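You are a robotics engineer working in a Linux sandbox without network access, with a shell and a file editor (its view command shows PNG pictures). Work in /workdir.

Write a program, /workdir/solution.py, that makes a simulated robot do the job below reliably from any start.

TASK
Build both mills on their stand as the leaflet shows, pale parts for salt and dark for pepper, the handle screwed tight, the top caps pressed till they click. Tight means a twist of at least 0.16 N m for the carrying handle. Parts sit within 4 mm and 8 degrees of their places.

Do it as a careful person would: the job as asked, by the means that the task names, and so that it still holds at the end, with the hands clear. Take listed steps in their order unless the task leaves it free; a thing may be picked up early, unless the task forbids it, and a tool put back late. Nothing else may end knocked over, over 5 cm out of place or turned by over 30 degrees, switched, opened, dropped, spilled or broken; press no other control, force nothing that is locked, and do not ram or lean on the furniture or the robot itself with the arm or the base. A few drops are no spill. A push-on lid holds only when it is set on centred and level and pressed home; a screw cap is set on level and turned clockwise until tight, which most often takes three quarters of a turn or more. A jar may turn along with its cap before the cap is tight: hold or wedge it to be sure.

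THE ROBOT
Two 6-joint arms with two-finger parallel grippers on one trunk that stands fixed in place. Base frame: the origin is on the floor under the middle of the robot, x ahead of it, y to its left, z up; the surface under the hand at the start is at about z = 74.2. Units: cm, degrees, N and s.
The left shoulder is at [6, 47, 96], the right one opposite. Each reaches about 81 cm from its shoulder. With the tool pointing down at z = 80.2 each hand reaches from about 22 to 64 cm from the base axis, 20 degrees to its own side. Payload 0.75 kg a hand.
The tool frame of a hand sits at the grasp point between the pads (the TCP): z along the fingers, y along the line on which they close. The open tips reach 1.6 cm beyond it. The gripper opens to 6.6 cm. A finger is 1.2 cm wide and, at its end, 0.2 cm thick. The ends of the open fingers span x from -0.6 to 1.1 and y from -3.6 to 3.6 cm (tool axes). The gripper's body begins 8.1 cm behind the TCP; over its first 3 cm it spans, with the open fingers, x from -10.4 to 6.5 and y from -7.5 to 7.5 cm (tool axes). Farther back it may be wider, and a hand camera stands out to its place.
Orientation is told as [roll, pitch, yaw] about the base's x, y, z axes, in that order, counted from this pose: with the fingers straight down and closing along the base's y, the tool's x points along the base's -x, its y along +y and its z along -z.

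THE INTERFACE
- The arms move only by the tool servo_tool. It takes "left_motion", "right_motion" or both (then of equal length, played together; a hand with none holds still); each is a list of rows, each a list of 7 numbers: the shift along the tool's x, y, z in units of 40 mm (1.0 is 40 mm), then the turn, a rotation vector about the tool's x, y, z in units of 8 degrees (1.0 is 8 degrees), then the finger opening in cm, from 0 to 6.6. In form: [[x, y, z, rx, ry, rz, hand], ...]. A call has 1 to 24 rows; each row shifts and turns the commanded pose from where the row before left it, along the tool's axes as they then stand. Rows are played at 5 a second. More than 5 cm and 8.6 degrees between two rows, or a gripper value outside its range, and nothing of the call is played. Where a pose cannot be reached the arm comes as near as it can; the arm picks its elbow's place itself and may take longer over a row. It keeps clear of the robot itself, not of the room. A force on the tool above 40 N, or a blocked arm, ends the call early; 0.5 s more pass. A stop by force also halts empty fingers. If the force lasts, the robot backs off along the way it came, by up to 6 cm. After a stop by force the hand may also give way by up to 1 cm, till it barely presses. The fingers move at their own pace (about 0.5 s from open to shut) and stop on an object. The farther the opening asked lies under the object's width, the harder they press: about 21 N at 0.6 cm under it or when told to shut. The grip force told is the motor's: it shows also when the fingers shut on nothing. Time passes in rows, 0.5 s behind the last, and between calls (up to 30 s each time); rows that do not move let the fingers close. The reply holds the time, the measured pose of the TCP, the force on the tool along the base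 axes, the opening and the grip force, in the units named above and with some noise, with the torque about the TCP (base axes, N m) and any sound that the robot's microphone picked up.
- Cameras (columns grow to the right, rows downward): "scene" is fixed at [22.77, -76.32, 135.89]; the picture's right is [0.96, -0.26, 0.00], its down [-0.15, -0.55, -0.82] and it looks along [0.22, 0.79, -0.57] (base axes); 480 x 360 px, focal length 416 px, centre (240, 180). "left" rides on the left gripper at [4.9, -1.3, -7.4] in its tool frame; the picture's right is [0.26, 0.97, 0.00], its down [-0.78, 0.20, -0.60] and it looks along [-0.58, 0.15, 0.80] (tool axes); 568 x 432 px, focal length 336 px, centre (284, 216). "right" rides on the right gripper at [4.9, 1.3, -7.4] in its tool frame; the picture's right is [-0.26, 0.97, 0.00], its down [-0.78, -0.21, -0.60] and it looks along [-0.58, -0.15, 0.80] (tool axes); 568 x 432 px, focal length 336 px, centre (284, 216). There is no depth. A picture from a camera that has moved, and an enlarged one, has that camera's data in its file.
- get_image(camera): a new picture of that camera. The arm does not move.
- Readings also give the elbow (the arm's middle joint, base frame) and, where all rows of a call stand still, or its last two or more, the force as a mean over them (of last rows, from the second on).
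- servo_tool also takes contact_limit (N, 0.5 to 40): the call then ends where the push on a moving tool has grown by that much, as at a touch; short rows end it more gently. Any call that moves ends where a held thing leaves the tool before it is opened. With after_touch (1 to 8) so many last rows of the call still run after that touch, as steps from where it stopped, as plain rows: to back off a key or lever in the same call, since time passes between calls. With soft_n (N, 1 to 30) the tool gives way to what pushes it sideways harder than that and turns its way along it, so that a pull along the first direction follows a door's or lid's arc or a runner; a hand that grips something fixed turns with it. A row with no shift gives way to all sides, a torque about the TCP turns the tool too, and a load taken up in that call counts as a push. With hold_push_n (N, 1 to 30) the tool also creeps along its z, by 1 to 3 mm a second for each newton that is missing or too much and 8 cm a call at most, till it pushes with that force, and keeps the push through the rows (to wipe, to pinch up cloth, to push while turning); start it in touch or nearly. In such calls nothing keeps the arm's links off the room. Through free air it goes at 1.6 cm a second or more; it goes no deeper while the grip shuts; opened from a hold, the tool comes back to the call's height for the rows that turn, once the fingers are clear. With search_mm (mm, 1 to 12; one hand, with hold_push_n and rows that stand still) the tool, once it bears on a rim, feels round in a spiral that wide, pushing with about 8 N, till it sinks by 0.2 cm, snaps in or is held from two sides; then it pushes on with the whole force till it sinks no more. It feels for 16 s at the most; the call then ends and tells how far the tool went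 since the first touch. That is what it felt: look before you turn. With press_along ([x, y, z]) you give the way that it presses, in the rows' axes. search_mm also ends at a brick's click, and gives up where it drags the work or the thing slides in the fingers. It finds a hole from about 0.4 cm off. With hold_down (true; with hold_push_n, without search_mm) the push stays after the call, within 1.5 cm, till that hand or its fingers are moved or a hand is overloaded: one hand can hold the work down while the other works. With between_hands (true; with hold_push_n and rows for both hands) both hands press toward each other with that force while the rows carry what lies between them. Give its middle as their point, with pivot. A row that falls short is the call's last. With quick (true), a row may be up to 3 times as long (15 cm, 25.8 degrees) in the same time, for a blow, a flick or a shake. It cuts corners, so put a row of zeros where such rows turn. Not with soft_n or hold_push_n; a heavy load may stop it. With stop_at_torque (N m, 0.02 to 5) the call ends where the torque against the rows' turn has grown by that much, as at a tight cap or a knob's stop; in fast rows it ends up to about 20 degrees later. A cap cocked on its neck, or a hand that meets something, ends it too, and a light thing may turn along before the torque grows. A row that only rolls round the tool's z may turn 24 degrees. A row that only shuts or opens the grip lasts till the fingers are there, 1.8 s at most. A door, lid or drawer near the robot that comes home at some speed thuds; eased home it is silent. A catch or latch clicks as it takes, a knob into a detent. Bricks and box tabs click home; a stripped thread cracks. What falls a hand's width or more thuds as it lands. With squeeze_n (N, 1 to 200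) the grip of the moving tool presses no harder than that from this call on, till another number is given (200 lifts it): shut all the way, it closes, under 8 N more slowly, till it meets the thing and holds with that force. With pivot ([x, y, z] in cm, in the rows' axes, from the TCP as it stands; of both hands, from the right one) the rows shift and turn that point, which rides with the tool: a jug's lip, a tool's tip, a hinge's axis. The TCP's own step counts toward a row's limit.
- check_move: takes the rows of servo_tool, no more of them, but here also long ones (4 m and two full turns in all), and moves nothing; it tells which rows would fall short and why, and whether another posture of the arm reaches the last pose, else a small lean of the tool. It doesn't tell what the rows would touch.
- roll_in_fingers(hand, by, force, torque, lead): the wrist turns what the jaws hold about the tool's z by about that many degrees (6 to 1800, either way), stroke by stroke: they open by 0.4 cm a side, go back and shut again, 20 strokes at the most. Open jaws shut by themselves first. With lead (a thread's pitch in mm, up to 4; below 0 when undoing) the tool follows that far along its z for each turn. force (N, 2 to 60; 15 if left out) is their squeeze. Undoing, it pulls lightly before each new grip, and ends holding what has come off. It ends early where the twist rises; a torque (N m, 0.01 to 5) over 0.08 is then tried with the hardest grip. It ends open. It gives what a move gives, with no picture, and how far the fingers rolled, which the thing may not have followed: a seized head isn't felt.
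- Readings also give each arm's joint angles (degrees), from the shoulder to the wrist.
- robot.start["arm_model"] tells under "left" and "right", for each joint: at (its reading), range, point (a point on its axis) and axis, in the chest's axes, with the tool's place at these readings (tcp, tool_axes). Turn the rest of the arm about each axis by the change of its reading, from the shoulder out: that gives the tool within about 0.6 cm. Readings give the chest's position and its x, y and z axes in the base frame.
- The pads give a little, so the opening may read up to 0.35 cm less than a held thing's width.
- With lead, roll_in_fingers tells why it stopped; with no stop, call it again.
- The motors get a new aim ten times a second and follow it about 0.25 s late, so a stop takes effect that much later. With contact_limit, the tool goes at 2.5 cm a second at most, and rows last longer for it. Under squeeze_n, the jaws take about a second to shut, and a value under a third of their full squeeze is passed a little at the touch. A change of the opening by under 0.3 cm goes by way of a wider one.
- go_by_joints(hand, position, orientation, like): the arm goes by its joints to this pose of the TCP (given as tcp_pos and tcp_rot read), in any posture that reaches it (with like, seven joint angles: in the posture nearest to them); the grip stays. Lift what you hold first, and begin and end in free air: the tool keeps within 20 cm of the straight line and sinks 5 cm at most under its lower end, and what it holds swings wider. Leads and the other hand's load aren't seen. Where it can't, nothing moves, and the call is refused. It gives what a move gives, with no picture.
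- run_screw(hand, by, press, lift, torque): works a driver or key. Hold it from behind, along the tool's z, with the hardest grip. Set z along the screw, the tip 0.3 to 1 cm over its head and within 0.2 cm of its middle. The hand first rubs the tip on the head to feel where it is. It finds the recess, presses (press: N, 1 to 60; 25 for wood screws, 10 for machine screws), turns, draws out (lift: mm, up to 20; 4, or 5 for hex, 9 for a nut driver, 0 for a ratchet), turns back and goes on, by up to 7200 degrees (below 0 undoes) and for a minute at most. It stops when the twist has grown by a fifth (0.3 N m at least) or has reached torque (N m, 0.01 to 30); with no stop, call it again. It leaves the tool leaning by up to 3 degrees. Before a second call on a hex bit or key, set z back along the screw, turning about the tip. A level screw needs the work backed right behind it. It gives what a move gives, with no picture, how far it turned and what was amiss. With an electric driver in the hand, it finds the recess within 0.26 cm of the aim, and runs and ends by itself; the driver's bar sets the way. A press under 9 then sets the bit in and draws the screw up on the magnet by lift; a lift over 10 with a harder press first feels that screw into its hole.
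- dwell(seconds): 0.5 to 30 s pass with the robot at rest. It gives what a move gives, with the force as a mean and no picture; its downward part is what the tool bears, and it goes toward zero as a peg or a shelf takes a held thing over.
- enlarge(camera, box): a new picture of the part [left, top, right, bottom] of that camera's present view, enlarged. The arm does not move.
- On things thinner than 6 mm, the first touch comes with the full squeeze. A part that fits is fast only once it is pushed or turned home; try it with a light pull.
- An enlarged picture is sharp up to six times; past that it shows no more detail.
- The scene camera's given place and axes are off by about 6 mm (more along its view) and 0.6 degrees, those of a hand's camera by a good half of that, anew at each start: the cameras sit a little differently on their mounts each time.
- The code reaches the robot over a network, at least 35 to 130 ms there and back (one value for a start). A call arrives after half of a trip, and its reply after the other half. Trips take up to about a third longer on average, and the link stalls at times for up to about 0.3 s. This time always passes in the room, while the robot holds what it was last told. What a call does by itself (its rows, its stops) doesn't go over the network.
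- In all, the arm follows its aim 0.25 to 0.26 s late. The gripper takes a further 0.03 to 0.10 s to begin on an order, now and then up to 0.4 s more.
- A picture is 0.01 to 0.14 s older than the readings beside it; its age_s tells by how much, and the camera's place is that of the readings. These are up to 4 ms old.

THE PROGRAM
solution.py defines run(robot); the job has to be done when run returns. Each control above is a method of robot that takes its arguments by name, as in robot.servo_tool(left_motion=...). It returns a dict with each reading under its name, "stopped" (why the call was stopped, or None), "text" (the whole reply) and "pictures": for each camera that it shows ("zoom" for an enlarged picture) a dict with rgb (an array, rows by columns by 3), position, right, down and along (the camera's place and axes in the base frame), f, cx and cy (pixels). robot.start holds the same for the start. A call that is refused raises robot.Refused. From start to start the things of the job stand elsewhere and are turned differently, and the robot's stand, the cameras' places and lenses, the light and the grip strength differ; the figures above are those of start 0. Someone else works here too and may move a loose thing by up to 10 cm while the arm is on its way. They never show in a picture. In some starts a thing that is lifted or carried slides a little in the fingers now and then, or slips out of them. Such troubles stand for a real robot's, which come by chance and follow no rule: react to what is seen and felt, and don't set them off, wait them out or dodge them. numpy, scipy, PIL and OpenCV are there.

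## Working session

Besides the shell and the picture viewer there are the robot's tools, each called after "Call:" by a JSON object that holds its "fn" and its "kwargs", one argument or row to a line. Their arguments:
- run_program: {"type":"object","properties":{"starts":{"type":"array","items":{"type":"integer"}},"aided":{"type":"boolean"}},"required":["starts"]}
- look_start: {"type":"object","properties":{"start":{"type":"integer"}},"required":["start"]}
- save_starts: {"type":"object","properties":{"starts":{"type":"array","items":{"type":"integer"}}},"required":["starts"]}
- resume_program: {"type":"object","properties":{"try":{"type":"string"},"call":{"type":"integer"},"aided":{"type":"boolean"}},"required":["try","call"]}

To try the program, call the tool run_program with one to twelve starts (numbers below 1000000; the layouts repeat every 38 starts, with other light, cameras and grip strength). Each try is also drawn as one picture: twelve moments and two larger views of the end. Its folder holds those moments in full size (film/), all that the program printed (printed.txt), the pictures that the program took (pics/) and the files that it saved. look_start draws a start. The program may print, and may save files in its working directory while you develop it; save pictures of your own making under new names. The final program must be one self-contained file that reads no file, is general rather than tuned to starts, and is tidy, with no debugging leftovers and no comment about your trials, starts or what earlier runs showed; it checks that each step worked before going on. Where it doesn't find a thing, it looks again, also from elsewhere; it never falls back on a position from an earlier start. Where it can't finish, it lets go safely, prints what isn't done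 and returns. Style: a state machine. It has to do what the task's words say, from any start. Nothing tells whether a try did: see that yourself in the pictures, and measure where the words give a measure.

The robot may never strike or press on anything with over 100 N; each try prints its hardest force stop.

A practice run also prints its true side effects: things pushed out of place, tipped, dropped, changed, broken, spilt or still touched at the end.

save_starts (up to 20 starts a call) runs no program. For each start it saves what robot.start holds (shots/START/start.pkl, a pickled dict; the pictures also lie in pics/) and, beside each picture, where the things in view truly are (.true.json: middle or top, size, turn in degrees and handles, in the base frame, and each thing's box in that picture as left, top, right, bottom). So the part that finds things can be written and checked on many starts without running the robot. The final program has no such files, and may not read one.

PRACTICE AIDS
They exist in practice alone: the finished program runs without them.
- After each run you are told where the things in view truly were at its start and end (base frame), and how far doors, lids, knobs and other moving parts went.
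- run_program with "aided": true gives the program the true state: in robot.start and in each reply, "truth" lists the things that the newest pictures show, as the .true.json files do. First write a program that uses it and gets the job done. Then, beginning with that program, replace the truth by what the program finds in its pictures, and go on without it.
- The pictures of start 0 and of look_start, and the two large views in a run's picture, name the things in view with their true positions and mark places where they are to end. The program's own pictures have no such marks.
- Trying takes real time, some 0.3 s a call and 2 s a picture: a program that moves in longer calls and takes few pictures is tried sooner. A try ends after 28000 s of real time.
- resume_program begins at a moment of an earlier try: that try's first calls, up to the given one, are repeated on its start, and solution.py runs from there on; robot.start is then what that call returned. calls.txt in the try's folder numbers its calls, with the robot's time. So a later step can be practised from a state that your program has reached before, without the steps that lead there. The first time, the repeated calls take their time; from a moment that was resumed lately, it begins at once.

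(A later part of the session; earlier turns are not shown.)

```bash
cd /workdir && ls && wc -l src/*.py old/h_job3.py exp/*.py && cat src/a_base.py src/b_shapes.py
```

```text
build.py
dbg.py
dev.py
exp
lib0.py
mont.py
old
pics
runs
shots
solution.py
src
start0
t1.py
t10.py
t11.py
t12.py
t13.py
t14.py
t15.py
t16.py
t17.py
t18.py
t2.py
t20.py
t21.py
t22.py
t23.py
t24.py
t25.py
t3.py
t4.py
t5.py
t6.py
t7.py
t8.py
t9.py
tmp
   73 src/a_base.py
  183 src/b_shapes.py
  335 src/c_vision.py
   67 src/d_kin.py
  267 src/e_arm.py
  156 src/f_plan.py
   74 src/g_find.py
  165 src/h_kit.py
  267 old/h_job3.py
   31 exp/aided.py
    1 exp/ck.py
   69 exp/debug.py
   28 exp/fric.py
   28 exp/fric2.py
   31 exp/r1.py
   44 exp/r2.py
   54 exp/r3.py
   15 exp/r4.py
   29 exp/r5.py
   10 exp/r6.py
    3 exp/res.py
 1930 total
from collections import Counter, namedtuple
from copy import copy
from itertools import product

import cv2
import numpy as np
from scipy.spatial.distance import cdist
from scipy.spatial.transform import Rotation

UP = np.array([0.0, 0.0, 1.0])
TABLE = 74.15

norm = np.linalg.norm


class Trouble(Exception):
    """A step did not go as it should."""


def unit(v):
    return v / np.maximum(norm(v, axis=-1, keepdims=True), 1e-9)


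def turn(rotvec):
    return cv2.Rodrigues(np.asarray(rotvec, float))[0]


def rotvec(R):
    return Rotation.from_matrix(R).as_rotvec()


def turn_z(degrees):
    return turn(UP * np.radians(degrees))


def swing(a, b):
    """The shortest rotation vector that takes direction a to direction b."""
    axis = np.cross(a, b)
    return unit(axis) * np.arctan2(norm(axis), a @ b)


class Pose:
    """A rigid placement: rotation matrix R and origin p."""

    def __init__(self, p=(0, 0, 0), R=None):
        self.p = np.array(p, float)
        self.R = np.eye(3) if R is None else np.array(R, float)

    def __matmul__(self, other):
        return Pose(self.p + self.R @ other.p, self.R @ other.R)

    def inv(self):
        return Pose(-self.R.T @ self.p, self.R.T)

    def out(self, points):
        return np.asarray(points, float) @ self.R.T + self.p

    def into(self, points):
        return (np.asarray(points, float) - self.p) @ self.R

    def moved(self, step):
        """Shifted by step[:3] and turned about its origin by step[3:], in outer axes."""
        return Pose(self.p + step[:3], turn(step[3:]) @ self.R if len(step) > 3 else self.R)

    def minus(self, other):
        return np.r_[self.p - other.p, rotvec(self.R @ other.R.T)]

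    def towards(self, other, share):
        return self.moved(other.minus(self) * share)

    @property
    def axis(self):
        return self.R[:, 2]


# --------------------------------------------------------------------------------------
# Shapes of the kit's parts, in cm
# --------------------------------------------------------------------------------------

class Lathe:
    """A turned surface. Its profile (radius, height, is it a sharp edge) has the solid on its left."""

    def __init__(self, profile, at=(0, 0, 0), opaque=True):
        profile = np.array(profile, float)
        self.r, self.z, self.sharp = profile[:, 0], profile[:, 1], profile[:, 2] > 0
        self.at, self.opaque = np.array(at, float), opaque
        self.normal = unit(np.c_[np.diff(self.z), -np.diff(self.r)])

    def edges(self, eye, step):
        """Points and tangents of the creases and outlines that face the eye."""
        eye = eye - self.at
        far, bearing = np.hypot(eye[0], eye[1]), np.arctan2(eye[1], eye[0])
        points, tangents = [], []
        for i, (r, z) in enumerate(zip(self.r, self.z)):
            if r < 0.05:
                continue
            count = int(np.clip(2 * np.pi * r / step, 10, 72))
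            a = (np.arange(count) + 0.5) * 2 * np.pi / count
            sides = self.normal[max(i - 1, 0):i + 1]
            facing = sides[:, :1] * (far * np.cos(a) - r) + sides[:, 1:] * (eye[2] - z) > 0
            keep = facing.any(0) & (self.sharp[i] | ~facing.all(0))
            if not self.opaque and self.sharp[i]:
                keep[:] = True
            a = a[keep] + bearing
            points.append(np.c_[r * np.cos(a), r * np.sin(a), np.full(len(a), z)])
            tangents.append(np.c_[-np.sin(a), np.cos(a), np.zeros(len(a))])
        for i, (nr, nz) in enumerate(self.normal):
            cosine = (self.r[i] - nz * (eye[2] - self.z[i]) / nr) / far if nr > 0.05 else 2
            if abs(cosine) >= 1:
                continue
            dr, dz = self.r[i + 1] - self.r[i], self.z[i + 1] - self.z[i]
            count = int(np.clip(round(np.hypot(dr, dz) / step), 0, 40))
            t = (np.arange(count) + 0.5) / max(count, 1)
            for a in (bearing + np.arccos(cosine), bearing - np.arccos(cosine)):
                r = self.r[i] + dr * t
                points.append(np.c_[r * np.cos(a), r * np.sin(a), self.z[i] + dz * t])
                tangents.append(np.tile([dr * np.cos(a), dr * np.sin(a), dz], (count, 1)))
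        return np.vstack(points) + self.at, np.vstack(tangents)

    def hides(self, points, eye):
        if not self.opaque:
            return np.zeros(len(points), bool)
        p, d = points - self.at, unit(eye - points)
        reach = norm(eye - points, axis=1)[:, None]
        r0, z0 = self.r[:-1] - 0.02 * self.normal[:, 0], self.z[:-1] - 0.02 * self.normal[:, 1]
        dr, dz = np.diff(self.r), np.diff(self.z)
        dz = np.where(np.abs(dz) < 1e-3, 1e-3, dz)
        slope = dr / dz
        r_here, r_rate = r0 + slope * (p[:, 2:] - z0), slope * d[:, 2:]
        a = (d[:, :2] ** 2).sum(1)[:, None] - r_rate ** 2 + 1e-12
        b = (d[:, :2] * p[:, :2]).sum(1)[:, None] - r_here * r_rate
        c = (p[:, :2] ** 2).sum(1)[:, None] - r_here ** 2
        root = b * b - a * c
        hit = np.zeros(root.shape, bool)
        for sign in (-1, 1):
            t = (-b + sign * np.sqrt(np.maximum(root, 0))) / a
            share = (p[:, 2:] + t * d[:, 2:] - z0) / dz
            hit |= (root > 0) & (t > 0.12) & (t < reach) & (share > 0) & (share < 1)
        return hit.any(1)


class Block:
    """A box with round pockets (x, y, radius) in its top."""

    def __init__(self, low, high, pockets=()):
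        self.low, self.high, self.pockets = np.array(low, float), np.array(high, float), pockets

    def edges(self, eye, step):
        points, tangents = [np.zeros((0, 3))], [np.zeros((0, 3))]
        ends = np.array([self.low, self.high])
        facing = np.array([eye < self.low, eye > self.high])
        for k in range(3):
            i, j = (k + 1) % 3, (k + 2) % 3
            count = int(min((self.high[k] - self.low[k]) / step, 40))
            for a, b in np.ndindex(2, 2):
                on_floor = (i == 2 and a == 0) or (j == 2 and b == 0)
                if count and (facing[a, i] or facing[b, j]) and not on_floor:
                    line = np.empty((count, 3))
                    line[:, i], line[:, j] = ends[a, i], ends[b, j]
                    line[:, k] = np.linspace(self.low[k], self.high[k], count + 2)[1:-1]
                    points.append(line)
                    tangents.append(np.tile(np.eye(3)[k], (count, 1)))
        return np.vstack(points), np.vstack(tangents)

    def hides(self, points, eye):
        d = eye - points + 1e-9
        t0, t1 = (self.low + 0.04 - points) / d, (self.high - 0.04 - points) / d
        enter, leave = np.minimum(t0, t1).max(1), np.maximum(t0, t1).min(1)
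        hit = (enter < leave) & (leave > 0) & (enter < 1) & (self.high[2] - self.low[2] > 0.1)
        at_top = points + d * (self.high[2] - points[:, 2:]) / d[:, 2:]
        for x, y, radius in self.pockets:
            hit &= np.hypot(at_top[:, 0] - x, at_top[:, 1] - y) > radius + 0.02
        return hit


class Wires:
    """Straight edges that hide nothing."""

    def __init__(self, ends):
        self.ends = np.array(ends, float)

    def edges(self, eye, step):
        lines = [np.linspace(a, b, int(norm(b - a) / step) + 3)[1:-1] for a, b in self.ends]
        return np.vstack(lines), np.vstack([np.tile(line[-1] - line[0], (len(line), 1)) for line in lines])

    def hides(self, points, eye):
        return np.zeros(len(points), bool)


class Shape:
    """What a thing looks like (pieces) and the room it takes (bulk: radius, from, to, and for slabs half x, half y)."""

    def __init__(self, pieces, bulk, clarity=1.0):
        self.pieces, self.bulk, self.clarity = pieces, np.array([(*b, 0, 0)[:5] for b in bulk], float), clarity
        self.radius, self.height = (self.bulk[:, 0] + norm(self.bulk[:, 3:], axis=1)).max(), self.bulk[:, 2].max()

    def distance(self, points):
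        radius, bottom, top = self.bulk[:, :3].T
        out = norm(np.maximum(np.abs(points[:, None, :2]) - self.bulk[:, 3:], 0), axis=2) - radius
        over = np.maximum(bottom - points[:, 2:], points[:, 2:] - top)
        return (np.hypot(np.maximum(out, 0), np.maximum(over, 0)) + np.minimum(np.maximum(out, over), 0)).min(1)

    def width_at(self, height):
        return 2 * max(radius for radius, bottom, top in self.bulk[:, :3] if bottom <= height <= top)

    def spheres(self):
        return np.array([(0, 0, z, radius) for radius, bottom, top in self.bulk[:, :3]
                         for z in np.linspace(bottom, top, int((top - bottom) / max(radius, 1)) + 3)[1:-1]])

    def edges(self, eye, step):
        found = [piece.edges(eye, step) for piece in self.pieces]
        return np.vstack([f[0] for f in found]), np.vstack([f[1] for f in found])

    def hides(self, points, eye):
        return np.any([piece.hides(points, eye) for piece in self.pieces], axis=0)


def turned(profile, bulk, opaque=True):
    return Shape([Lathe(profile, opaque=opaque)], bulk, 1.0 if opaque else 0.75)


def pocketed(length, width, top, floor, pockets):
    return [Block((-length / 2, -width / 2, 0), (length / 2, width / 2, top), pockets)] + [
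        Lathe([(r + 1, top, 0), (r, top, 1), (r, floor, 1), (0, floor, 0)], (x, y, 0), False) for x, y, r in pockets]


STAND_TOP, SEAT_FLOOR, SEAT_X, SEAT_Y = 2.4, 1.65, 7.5, 0.85
RACK_TOP, RACK_FLOOR, RACK_PITCH = 1.8, 0.6, 6.0

SHAPES = {
    "foot": turned([(0, 0, 0), (2.5, 0, 0), (2.6, 0.15, 0), (2.6, 1.8, 1), (2.42, 1.8, 1), (2.3, 1.68, 1), (2.3, 0.4, 0),
                    (1.6, 0.4, 0), (1.6, 1.3, 1), (1.48, 1.3, 0), (1.4, 1.2, 1), (1.4, 0.4, 0), (0, 0.4, 0)], [(2.6, 0, 1.8)]),
    "spindle": turned([(0, 0, 0), (1.3, 0, 0), (1.3, 1.0, 0), (0.78, 2.4, 1), (0.3, 2.4, 0), (0.3, 13.45, 0),
                       (0.18, 13.6, 0), (0, 13.6, 0)], [(1.3, 0, 2.4), (0.3, 2.4, 13.6)]),
    "spring": turned([(0.55, 0, 0), (0.68, 0, 0), (0.68, 1.96, 1), (0.55, 1.96, 1), (0.55, 0, 0)], [(0.7, 0, 2.0)]),
    "ring": turned([(1.75, 0, 0), (2.2, 0, 0), (2.2, 2.65, 1), (2.05, 2.8, 0), (1.75, 2.8, 1), (1.75, 0, 0)],
                   [(2.2, 0, 2.8)]),
    "barrel": turned([(2.35, 0, 1), (2.6, 0, 1), (2.6, 7.0, 1), (2.35, 7.0, 1), (2.35, 0, 0)], [(2.6, 0, 7.0)], False),
    "collar": turned([(0.4, 0, 0), (2.2, 0, 0), (2.2, 0.6, 0), (2.6, 0.6, 0), (2.6, 1.58, 1), (0.4, 1.6, 1), (0.4, 0, 0)],
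                     [(2.6, 0, 1.6)]),
    "head": turned([(0.4, 0, 0), (2.3, 0, 0), (2.6, 0.5, 0), (2.7, 1.2, 0), (2.7, 1.9, 0), (2.4, 2.7, 0), (1.8, 3.2, 0),
                    (0.4, 3.2, 1), (0.4, 0, 0)], [(2.7, 0, 3.2)]),
    "cap": turned([(0, 0, 0), (0.85, 0, 0), (0.85, 1.3, 1), (0.5, 1.7, 1), (0, 1.7, 0)], [(0.85, 0, 1.7)]),
    "handle": turned([(0, 0, 0), (1.4, 0, 0), (1.4, 1.5, 1), (1.1, 1.8, 1), (0.45, 1.8, 0), (0.45, 13.5, 0), (1.1, 13.5, 0),
                      (1.5, 13.9, 0), (1.5, 16.1, 1), (1.1, 16.5, 0), (0, 16.5, 0)],
                     [(1.4, 0, 1.8), (0.45, 1.8, 13.5), (1.5, 13.5, 16.5)]),
    "stand": Shape(pocketed(22.4, 9.5, STAND_TOP, SEAT_FLOOR, [(x, SEAT_Y, 2.73) for x in (-SEAT_X, SEAT_X)])
                   + [Block((x - 3.05, -4.25, STAND_TOP), (x + 3.05, -2.45, STAND_TOP + 0.03)) for x in (-SEAT_X, SEAT_X)]
                   + [Lathe([(0.4, STAND_TOP, 0), (0.4, 3.8, 0), (0.28, 4.0, 1), (0, 4.0, 0)], at=(0, SEAT_Y, 0))],
                   [(0.3, 0, STAND_TOP, 10.9, 4.45), (1.25, STAND_TOP, 4.0)]),
    "rack": Shape(pocketed(17.0, 4.4, RACK_TOP, RACK_FLOOR, [(k * RACK_PITCH, 0, 1.45) for k in (-1, 0, 1)]),
                  [(0.3, 0, RACK_TOP, 8.2, 1.9)]),
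    "open fingers": Shape([Wires([np.array(line) * [1, side, 1] for side in (-1, 1) for line in (
        [(0.84, 3.54, 1.6), (1.49, 4.81, -1.5)], [(-0.14, 3.3, 1.6), (-1.56, 3.68, -2.5)],
        [(0.95, 3.3, 1.6), (-0.1, 3.3, 1.6)])])], [(5.0, 0, 1.0)]),
}
```

```bash
cd /workdir && cat src/c_vision.py src/d_kin.py
```

```text
# --------------------------------------------------------------------------------------
# Fitting shapes and cameras to the edges in pictures
# --------------------------------------------------------------------------------------

class Frame:
    """A pose that is known relative to a parent frame."""

    def __init__(self, local=Pose(), parent=None):
        self.local, self.parent = local, parent

    @property
    def pose(self):
        return self.parent.pose @ self.local if self.parent else self.local

    def lineage(self):
        return [self] + (self.parent.lineage() if self.parent else [])

    def twists(self):
        """How each of the six numbers of `local` moves space: shift at the origin, and spin."""
        axes = (self.parent.pose.R if self.parent else np.eye(3)).T
        return np.block([[axes, 0 * axes], [np.cross(self.pose.p, axes), axes]]).T


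class Thing(Frame):
    def __init__(self, kind, local, parent=None):
        super().__init__(local, parent)
        self.kind, self.shape, self.shade = kind, SHAPES[kind], 0.0

    @property
    def middle(self):
        return self.pose.out(UP * self.shape.height / 2)

    @property
    def top(self):
        return self.pose.out(UP * self.shape.height)

    @property
    def tilt(self):
        return np.degrees(np.arccos(np.clip(self.pose.axis[2], -1, 1)))

    def distance(self, points):
        return self.shape.distance(self.pose.into(points))

    def spheres(self, pose=None):
        spheres = self.shape.spheres()
        return np.c_[(pose or self.pose).out(spheres[:, :3]), spheres[:, 3]]


class Picture:
    """An image and the frame of its camera; `blind` marks where the robot is in the way."""

    def __init__(self, data, camera, readings=None):
        self.readings = readings
        self.rgb, self.f = np.asarray(data["rgb"], np.uint8), float(data["f"])
        self.centre = np.array([data["cx"], data["cy"]]) - 0.5
        self.camera, self.pose = camera, camera.pose
        self.size = np.array(self.rgb.shape[1::-1])
        self.blind = np.zeros(self.rgb.shape[:2], np.uint8)
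        self.tone = cv2.GaussianBlur(np.log(self.rgb.astype(np.float32) + 30), (0, 0), 0.8)
        self.ridges = {}

    def cover(self, corners, margin):
        """Mark the image of a convex body as blind."""
        q = self.pose.into(corners + margin * np.sign(corners - corners.mean(0)))
        near, far = q[q[:, 2] <= 0.5], q[q[:, 2] > 0.5]
        if len(far):
            share = (far[:, None, 2:] - 0.5) / (far[:, None, 2:] - near[:, 2:])
            q = np.vstack([far, (far[:, None] + share * (near - far[:, None])).reshape(-1, 3)])
            uv = np.clip(self.centre + self.f * q[:, :2] / q[:, 2:], -30000, 30000)
            cv2.fillConvexPoly(self.blind, cv2.convexHull(np.round(uv).astype(np.int32)), 1)

    def project(self, points):
        q = self.pose.into(points)
        return self.centre + self.f * q[..., :2] / np.maximum(q[..., 2:], 0.1), q[..., 2]

    def ray(self, pixels):
        q = (np.asarray(pixels, float) - self.centre) / self.f
        return unit(np.concatenate([q, np.ones(q.shape[:-1] + (1,))], -1) @ self.pose.R.T)

    def shows(self, points, margin=3):
        uv, depth = self.project(points)
        inside = (depth > 1) & (uv > margin).all(-1) & (uv < self.size - 1 - margin).all(-1)
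        ij = np.clip(np.round(uv), 0, self.size - 1).astype(int)
        return inside & (self.blind[ij[..., 1], ij[..., 0]] == 0)

    def sample(self, image, uv):
        uv = np.asarray(uv, np.float32)
        return cv2.remap(image, uv[..., 0], uv[..., 1], cv2.INTER_LINEAR, borderMode=cv2.BORDER_REPLICATE)

    def ridge_maps(self, blur):
        """For eight directions, how much more edge (per cent) there is at each pixel than round about."""
        if blur not in self.ridges:
            gx, gy = (cv2.Sobel(self.tone, cv2.CV_32F, *order, scale=1 / 8) for order in ((1, 0), (0, 1)))
            xx, xy, yy = (gx * gx).mean(2), (gx * gy).mean(2), (gy * gy).mean(2)
            strength, angle = np.sqrt(xx + yy), 0.5 * np.arctan2(2 * xy, xx - yy)
            grid = np.dstack(np.meshgrid(np.arange(self.size[0]), np.arange(self.size[1])))
            across = np.dstack([np.cos(angle), np.sin(angle)])
            crest = np.maximum(self.sample(strength, grid + across), self.sample(strength, grid - across)) <= strength
            strength = crest * (self.blind == 0) * strength ** 2 / (strength ** 2 + EDGE ** 2)
            maps = []
            for k in range(8):
                lines = (strength * np.cos(angle - k * np.pi / 8) ** 16).astype(np.float32)
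                near = np.minimum(cv2.GaussianBlur(lines, (0, 0), blur) * 2.5 * blur, 1)
                maps.append(near - cv2.blur(near, (int(6 * blur) * 2 + 1,) * 2))
            self.ridges[blur] = np.round(100 * np.array(maps)).astype(np.int8)
        return self.ridges[blur]


EDGE = 0.016


class Outline:
    """The edges of one thing that a picture should show."""

    def __init__(self, picture, thing, others=(), spacing=5.0, whole=False):
        self.picture, self.thing = picture, thing
        eye, pose = picture.pose.p, thing.pose
        step = max(spacing * norm(thing.middle - eye) / picture.f, 0.06)
        local, tangents = thing.shape.edges(pose.into(eye), step)
        points = pose.out(local)
        seen = picture.shows(points) | whole
        for other in [thing] + [other for other in others if other is not thing]:
            if seen.any() and in_line(eye, thing, other):
                place = other.pose
                seen[seen] = ~other.shape.hides(place.into(points[seen]), place.into(eye))
        self.points, tangents = points[seen], unit(tangents[seen]) @ pose.R.T
        self.uv, self.depth = picture.project(self.points)
        self.slack = np.hypot(0.6, 0.015 * picture.f / self.depth)
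        self.along = unit(picture.project(self.points + 0.01 * tangents)[0] - self.uv)
        self.across = self.along[:, ::-1] * [1, -1]

    def __len__(self):
        return len(self.points)

    def peaks(self, reach):
        """Offsets (pixels) and weights of the picture's edges across each point."""
        t = np.arange(-reach - 2, reach + 3)
        line = self.uv[:, None] + t[None, :, None] * self.across[:, None]
        tone = sum(self.picture.sample(self.picture.tone, line + k * self.along[:, None]) for k in (-1.5, 0, 1.5)) / 3
        slope = np.sqrt(((tone[:, 2:] - tone[:, :-2]) ** 2).mean(2)) / 2
        left, mid, right = slope[:, :-2], slope[:, 1:-1], slope[:, 2:]
        weight = np.where((mid > left) & (mid >= right), mid ** 2 / (mid ** 2 + EDGE ** 2), 0)
        weight *= self.picture.sample(self.picture.blind, line[:, 2:-2]) == 0
        offset = t[2:-2] + np.clip(0.5 * (right - left) / np.maximum(2 * mid - left - right, 1e-9), -0.5, 0.5)
        return offset, weight * (0.5 + 0.5 * mid / (mid.max(1, keepdims=True) + 1e-9))

    def pull(self):
        """How far each point goes across its edge (pixels) per cm that it moves."""
        pose = self.picture.pose
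        q = pose.into(self.points)
        slope = np.c_[self.across, -(self.across * q[:, :2]).sum(1) / q[:, 2]] * self.picture.f / q[:, 2:]
        return slope @ pose.R.T

    def support(self):
        """The share of the points that lie on an edge of the picture."""
        if not len(self):
            return 0.0
        offset, weight = self.peaks(4)
        hits = (weight * np.exp(-0.5 * (offset / (1.6 * self.slack[:, None])) ** 2)).max(1)
        return float(hits.mean()) / self.thing.shape.clarity


def support(pictures, things, others=(), unseen=0.0):
    """The same share for several things and pictures; `unseen` if they show hardly anything of them."""
    outlines = [Outline(picture, thing, others) for picture in pictures for thing in things]
    weights = np.array([len(outline) / (len(outline) + 40) for outline in outlines])
    return float(weights @ [outline.support() for outline in outlines] / weights.sum()) if weights.sum() > 0.25 else unseen


def in_line(eye, thing, other):
    a, b = thing.middle - eye, other.middle - eye
    size_a, size_b = (np.hypot(t.shape.radius, t.shape.height / 2) for t in (thing, other))
    if norm(a) < size_a or norm(b) < size_b:
        return True
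    return unit(a) @ unit(b) > np.cos(np.arcsin(size_a / norm(a)) + np.arcsin(size_b / norm(b)))


def direction_bins(across):
    return np.round(np.arctan2(across[:, 1], across[:, 0]) * 8 / np.pi).astype(int) % 8


def shift_scores(picture, uv, across, reach, blur, weights=None):
    """The edge evidence for the points when all are shifted alike, by up to `reach` pixels."""
    maps = picture.ridge_maps(blur)
    weights = np.ones(len(uv)) if weights is None else weights
    scores = np.zeros((2 * reach + 1, 2 * reach + 1), np.float32)
    width, height = picture.size
    for (u, v), k, w in zip(np.round(uv).astype(int).tolist(), direction_bins(across), weights):
        u0, u1, v0, v1 = max(u - reach, 0), min(u + reach + 1, width), max(v - reach, 0), min(v + reach + 1, height)
        if u0 < u1 and v0 < v1:
            scores[v0 - v + reach:v1 - v + reach, u0 - u + reach:u1 - u + reach] += w * maps[k, v0:v1, u0:u1]
    return scores / max(100 * weights.sum(), 1e-9)


def deviations(xy, z, tilt, yaw):
    """A covariance from standard deviations in cm and degrees."""
    return np.diag(np.r_[xy, xy, z, np.radians([tilt, tilt, yaw])] ** 2)


class Belief:
    """One Gaussian over all uncertain frames: joint offsets, cameras and things."""

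    def __init__(self):
        self.span, self.P = {}, np.zeros((0, 0))

    def loosen(self, frame, covariance, keep=1.0):
        """Add doubt about a frame; with keep=0, forget what was known of it."""
        if frame not in self.span:
            self.span[frame] = slice(len(self.P), len(self.P) + 6)
            self.P = np.pad(self.P, (0, 6))
        span = self.span[frame]
        self.P[span] *= keep
        self.P[:, span] *= keep
        self.P[span, span] += covariance

    def forget(self, frame):
        gone = self.span.pop(frame)
        self.P = np.delete(np.delete(self.P, gone, 0), gone, 1)
        self.span = {other: slice(6 * k, 6 * k + 6) for k, other in enumerate(self.span)}

    def saved(self):
        return {frame: frame.local for frame in self.span}, self.P.copy()

    def restore(self, saved):
        for frame, local in saved[0].items():
            frame.local = local
        self.P[:len(saved[1]), :len(saved[1])] = saved[1]

    def links(self, frame, other):
        """The state's columns that move `frame` relative to `other`, and their twists."""
        mine, theirs = frame.lineage(), other.lineage() if other else []
        chain = [(f, 1) for f in mine if f not in theirs] + [(f, -1) for f in theirs if f not in mine]
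        chain = [(f, sign) for f, sign in chain if f in self.span]
        columns = np.array([i for f, _ in chain for i in range(self.span[f].start, self.span[f].stop)], int)
        return columns, np.hstack([np.zeros((6, 0))] + [sign * f.twists() for f, sign in chain])

    def spread(self, frame, other, point):
        """The covariance of a point of `frame`, as seen from `other`."""
        columns, twists = self.links(frame, other)
        moves = twists[:3] + np.cross(twists[3:].T, point).T
        return moves @ self.P[np.ix_(columns, columns)] @ moves.T

    def blur(self, outline, frame, other):
        """By how many pixels an outline may be off through the doubt between two frames."""
        spread = self.spread(frame, other, outline.points.mean(0))
        axes = outline.picture.pose.R[:, :2]
        return np.sqrt(np.linalg.eigvalsh(axes.T @ spread @ axes)[-1] + 1e-9) * outline.picture.f / outline.depth.mean()

    def fit(self, pictures, things, others=()):
        """Update the belief so that the things' outlines lie on the pictures' edges."""
        start, gone = self.saved()[0], np.zeros(len(self.P))
        for stage in (self.seek_together, self.seek_singly, 3.0, 1.7, 1.0):
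            views = []
            for picture in pictures:
                picture.pose = picture.camera.pose
                outlines = (Outline(picture, thing, list(things) + list(others)) for thing in things)
                views.append([outline for outline in outlines if len(outline) > 5])
            outlines = sum(views, [])
            if not outlines:
                return
            if callable(stage):
                shifts = [shift for view in views if view for shift in stage(view)]
                if not any(shift.any() for shift in shifts):
                    continue
                edges, widths = [(shift[:, None], np.ones((len(shift), 1))) for shift in shifts], [100.0]
            else:
                edges = [o.peaks(int(min(3 * stage * o.slack.max() + 2, 60))) for o in outlines]
                widths = stage * np.geomspace(1.2, 0.7, 5)
            gone, normal = self.solve(outlines, edges, widths, gone)
            for frame, span in self.span.items():
                frame.local = start[frame].moved(gone[span])
        self.P -= self.P @ np.linalg.solve(np.eye(len(gone)) + normal @ self.P, normal @ self.P)
        self.P = (self.P + self.P.T) / 2
        for picture in pictures:
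            picture.pose = picture.camera.pose

    def solve(self, outlines, edges, widths, gone):
        """The most likely state, each outline point being drawn softly to the edges near it."""
        rows = []
        for outline in outlines:
            columns, twists = self.links(outline.thing, outline.picture.camera)
            pull = outline.pull()
            rows.append((columns, np.c_[pull, np.cross(outline.points, pull)] @ twists))
        total = gone
        for width in widths:
            normal, right = np.zeros_like(self.P), np.zeros(len(gone))
            for outline, (offset, weight), (columns, jacobian) in zip(outlines, edges, rows):
                miss = offset - (jacobian @ (total - gone)[columns])[:, None]
                near = weight * np.exp(-0.5 * (miss / (width * 1.5 * outline.slack[:, None])) ** 2)
                found = near.sum(1)
                aim = (near * offset).sum(1) / (found + 1e-12) + jacobian @ gone[columns]
                w = found / (found + 0.25) / (outline.slack ** 2 * np.clip(width, 1, 3) * (1 + len(found) / 25))
                normal[np.ix_(columns, columns)] += jacobian.T @ (jacobian * w[:, None])
                right[columns] += jacobian.T @ (w * aim)
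            total = self.P @ np.linalg.solve(np.eye(len(gone)) + normal @ self.P, right)
        return total, normal

    def seek_together(self, outlines):
        """Offsets across the outlines from shifting and rolling those of the standing things alike."""
        picture = outlines[0].picture
        loose = [o for o in outlines if o.thing.parent not in picture.camera.lineage()] or outlines
        blur = np.median([self.blur(o, o.thing, picture.camera) for o in loose])
        if blur < 2.5:
            return [np.zeros(len(o)) for o in outlines]
        uv, across = np.vstack([o.uv for o in loose]), np.vstack([o.across for o in loose])
        weights = np.concatenate([np.full(len(o), (len(o) + 25) ** -0.5) for o in loose])
        middle, every = uv.mean(0), len(uv) // 500 + 1
        step = 2.5 / norm(uv - middle, axis=1).mean()
        count = int(min(1.5 * blur / picture.f, 0.12) / step)
        tries = []
        for roll in np.arange(-count, count + 1) * step:
            spin = turn(UP * roll)[:2, :2]
            rolled = middle + (uv - middle) @ spin
            tries.append((*best_shift(picture, rolled[::every], across[::every], blur, weights[::every]), spin))
        _, shift, spin = max(tries, key=lambda t: t[0])
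        return [((middle + (o.uv - middle) @ spin + shift - o.uv) * o.across).sum(1) * (o in loose) for o in outlines]

    def seek_singly(self, outlines):
        """Offsets across the outlines from shifting each doubtful thing by itself."""
        offsets = []
        for o in outlines:
            blur = min(self.blur(o, o.thing, other) for other in (o.thing.parent, o.picture.camera))
            offsets.append(o.across @ (best_shift(o.picture, o.uv, o.across, blur)[1] if blur > 2.5 else np.zeros(2)))
        return offsets


def best_shift(picture, uv, across, blur, weights=None):
    """The score and the size of the shift that puts points on edges, if `blur` pixels are to be expected."""
    reach = int(min(3 * blur + 2, 110))
    steps = np.arange(-reach, reach + 1)
    scores = shift_scores(picture, uv, across, reach, 2.0, weights) - 0.008 * (steps[:, None] ** 2 + steps ** 2) / blur ** 2
    v, u = np.unravel_index(scores.argmax(), scores.shape)
    return scores[v, u], steps[[u, v]].astype(float)


# --------------------------------------------------------------------------------------
# The arm's kinematics
# --------------------------------------------------------------------------------------

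DOWNWARD = np.diag([-1.0, 1.0, -1.0])


def turn_y(angle):
    c, s = np.cos(angle), np.sin(angle)
    return np.array([[c, 0, s], [0, 1, 0], [-s, 0, c]])


def leaning(heading, lean):
    """Tool axes with the jaws level and the fingers pointing `lean` degrees up from down, towards `heading`."""
    return turn_z(heading) @ turn_y(-np.radians(lean)) @ DOWNWARD


class Kinematics:
    """Waist, shoulder, elbow and a ball wrist; angles in radians, signed alike for both arms."""

    def __init__(self, model, chest):
        points, self.sign = np.array(model["point"]), np.sign(model["axis"][0][2])
        self.shoulder = points[1] + chest
        self.upper, self.fore = norm(points[3] - points[1]), norm(points[5] - points[3])
        self.hand = norm(model["tcp"] - points[5])
        self.crank = np.arccos((points[3] - points[1])[2] / self.upper) - np.radians(model["at"][1])
        self.low, self.high = np.sort([self.angles(r) for r in np.array(model["range"]).T], axis=0)

    def angles(self, reading):
        return np.radians(np.delete(reading, 2)) * [self.sign, 1, 1, self.sign, 1, self.sign]

    def chain(self, q):
        """The tool's pose, and a point and the axis of each joint."""
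        waist = turn(UP * q[0])
        elbow = self.shoulder + self.upper * waist @ turn_y(q[1] + self.crank)[:, 2]
        fore = waist @ turn_y(q[1] + q[2]) @ turn(UP * q[3])
        wrist = elbow + self.fore * fore[:, 2]
        R = fore @ turn_y(q[4]) @ turn(UP * q[5])
        points = np.array([self.shoulder, self.shoulder, elbow, wrist, wrist, wrist])
        axes = np.array([UP, waist[:, 1], waist[:, 1], fore[:, 2], fore[:, 1], R[:, 2]])
        return Pose(wrist + self.hand * R[:, 2], R), points, axes

    def pose(self, q):
        return self.chain(q)[0]

    def jacobian(self, q):
        tool, points, axes = self.chain(q)
        return np.c_[np.cross(axes, tool.p - points), axes].T

    def slack(self, pose):
        """How much farther the wrist could reach, in cm."""
        return self.upper + self.fore - norm(pose.p - self.hand * pose.axis - self.shoulder)

    def solve(self, pose):
        """The joint angles for a pose, with the wrist bent the usual way; None if out of reach."""
        to_wrist = pose.p - self.hand * pose.axis - self.shoulder
        far = norm(to_wrist)
        if not 12 < far < self.upper + self.fore:
            return None
        bend = np.arccos((far ** 2 - self.upper ** 2 - self.fore ** 2) / (2 * self.upper * self.fore))
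        rise = np.arccos(to_wrist[2] / far) - np.arcsin(self.fore * np.sin(bend) / far)
        q = np.array([np.arctan2(to_wrist[1], to_wrist[0]), rise - self.crank, bend + self.crank, 0, 0, 0])
        W = (turn(UP * q[0]) @ turn_y(q[1] + q[2])).T @ pose.R
        q[3:] = np.arctan2(W[1, 2], W[0, 2]), np.arccos(np.clip(W[2, 2], -1, 1)), np.arctan2(W[2, 1], -W[2, 0])
        return q
```

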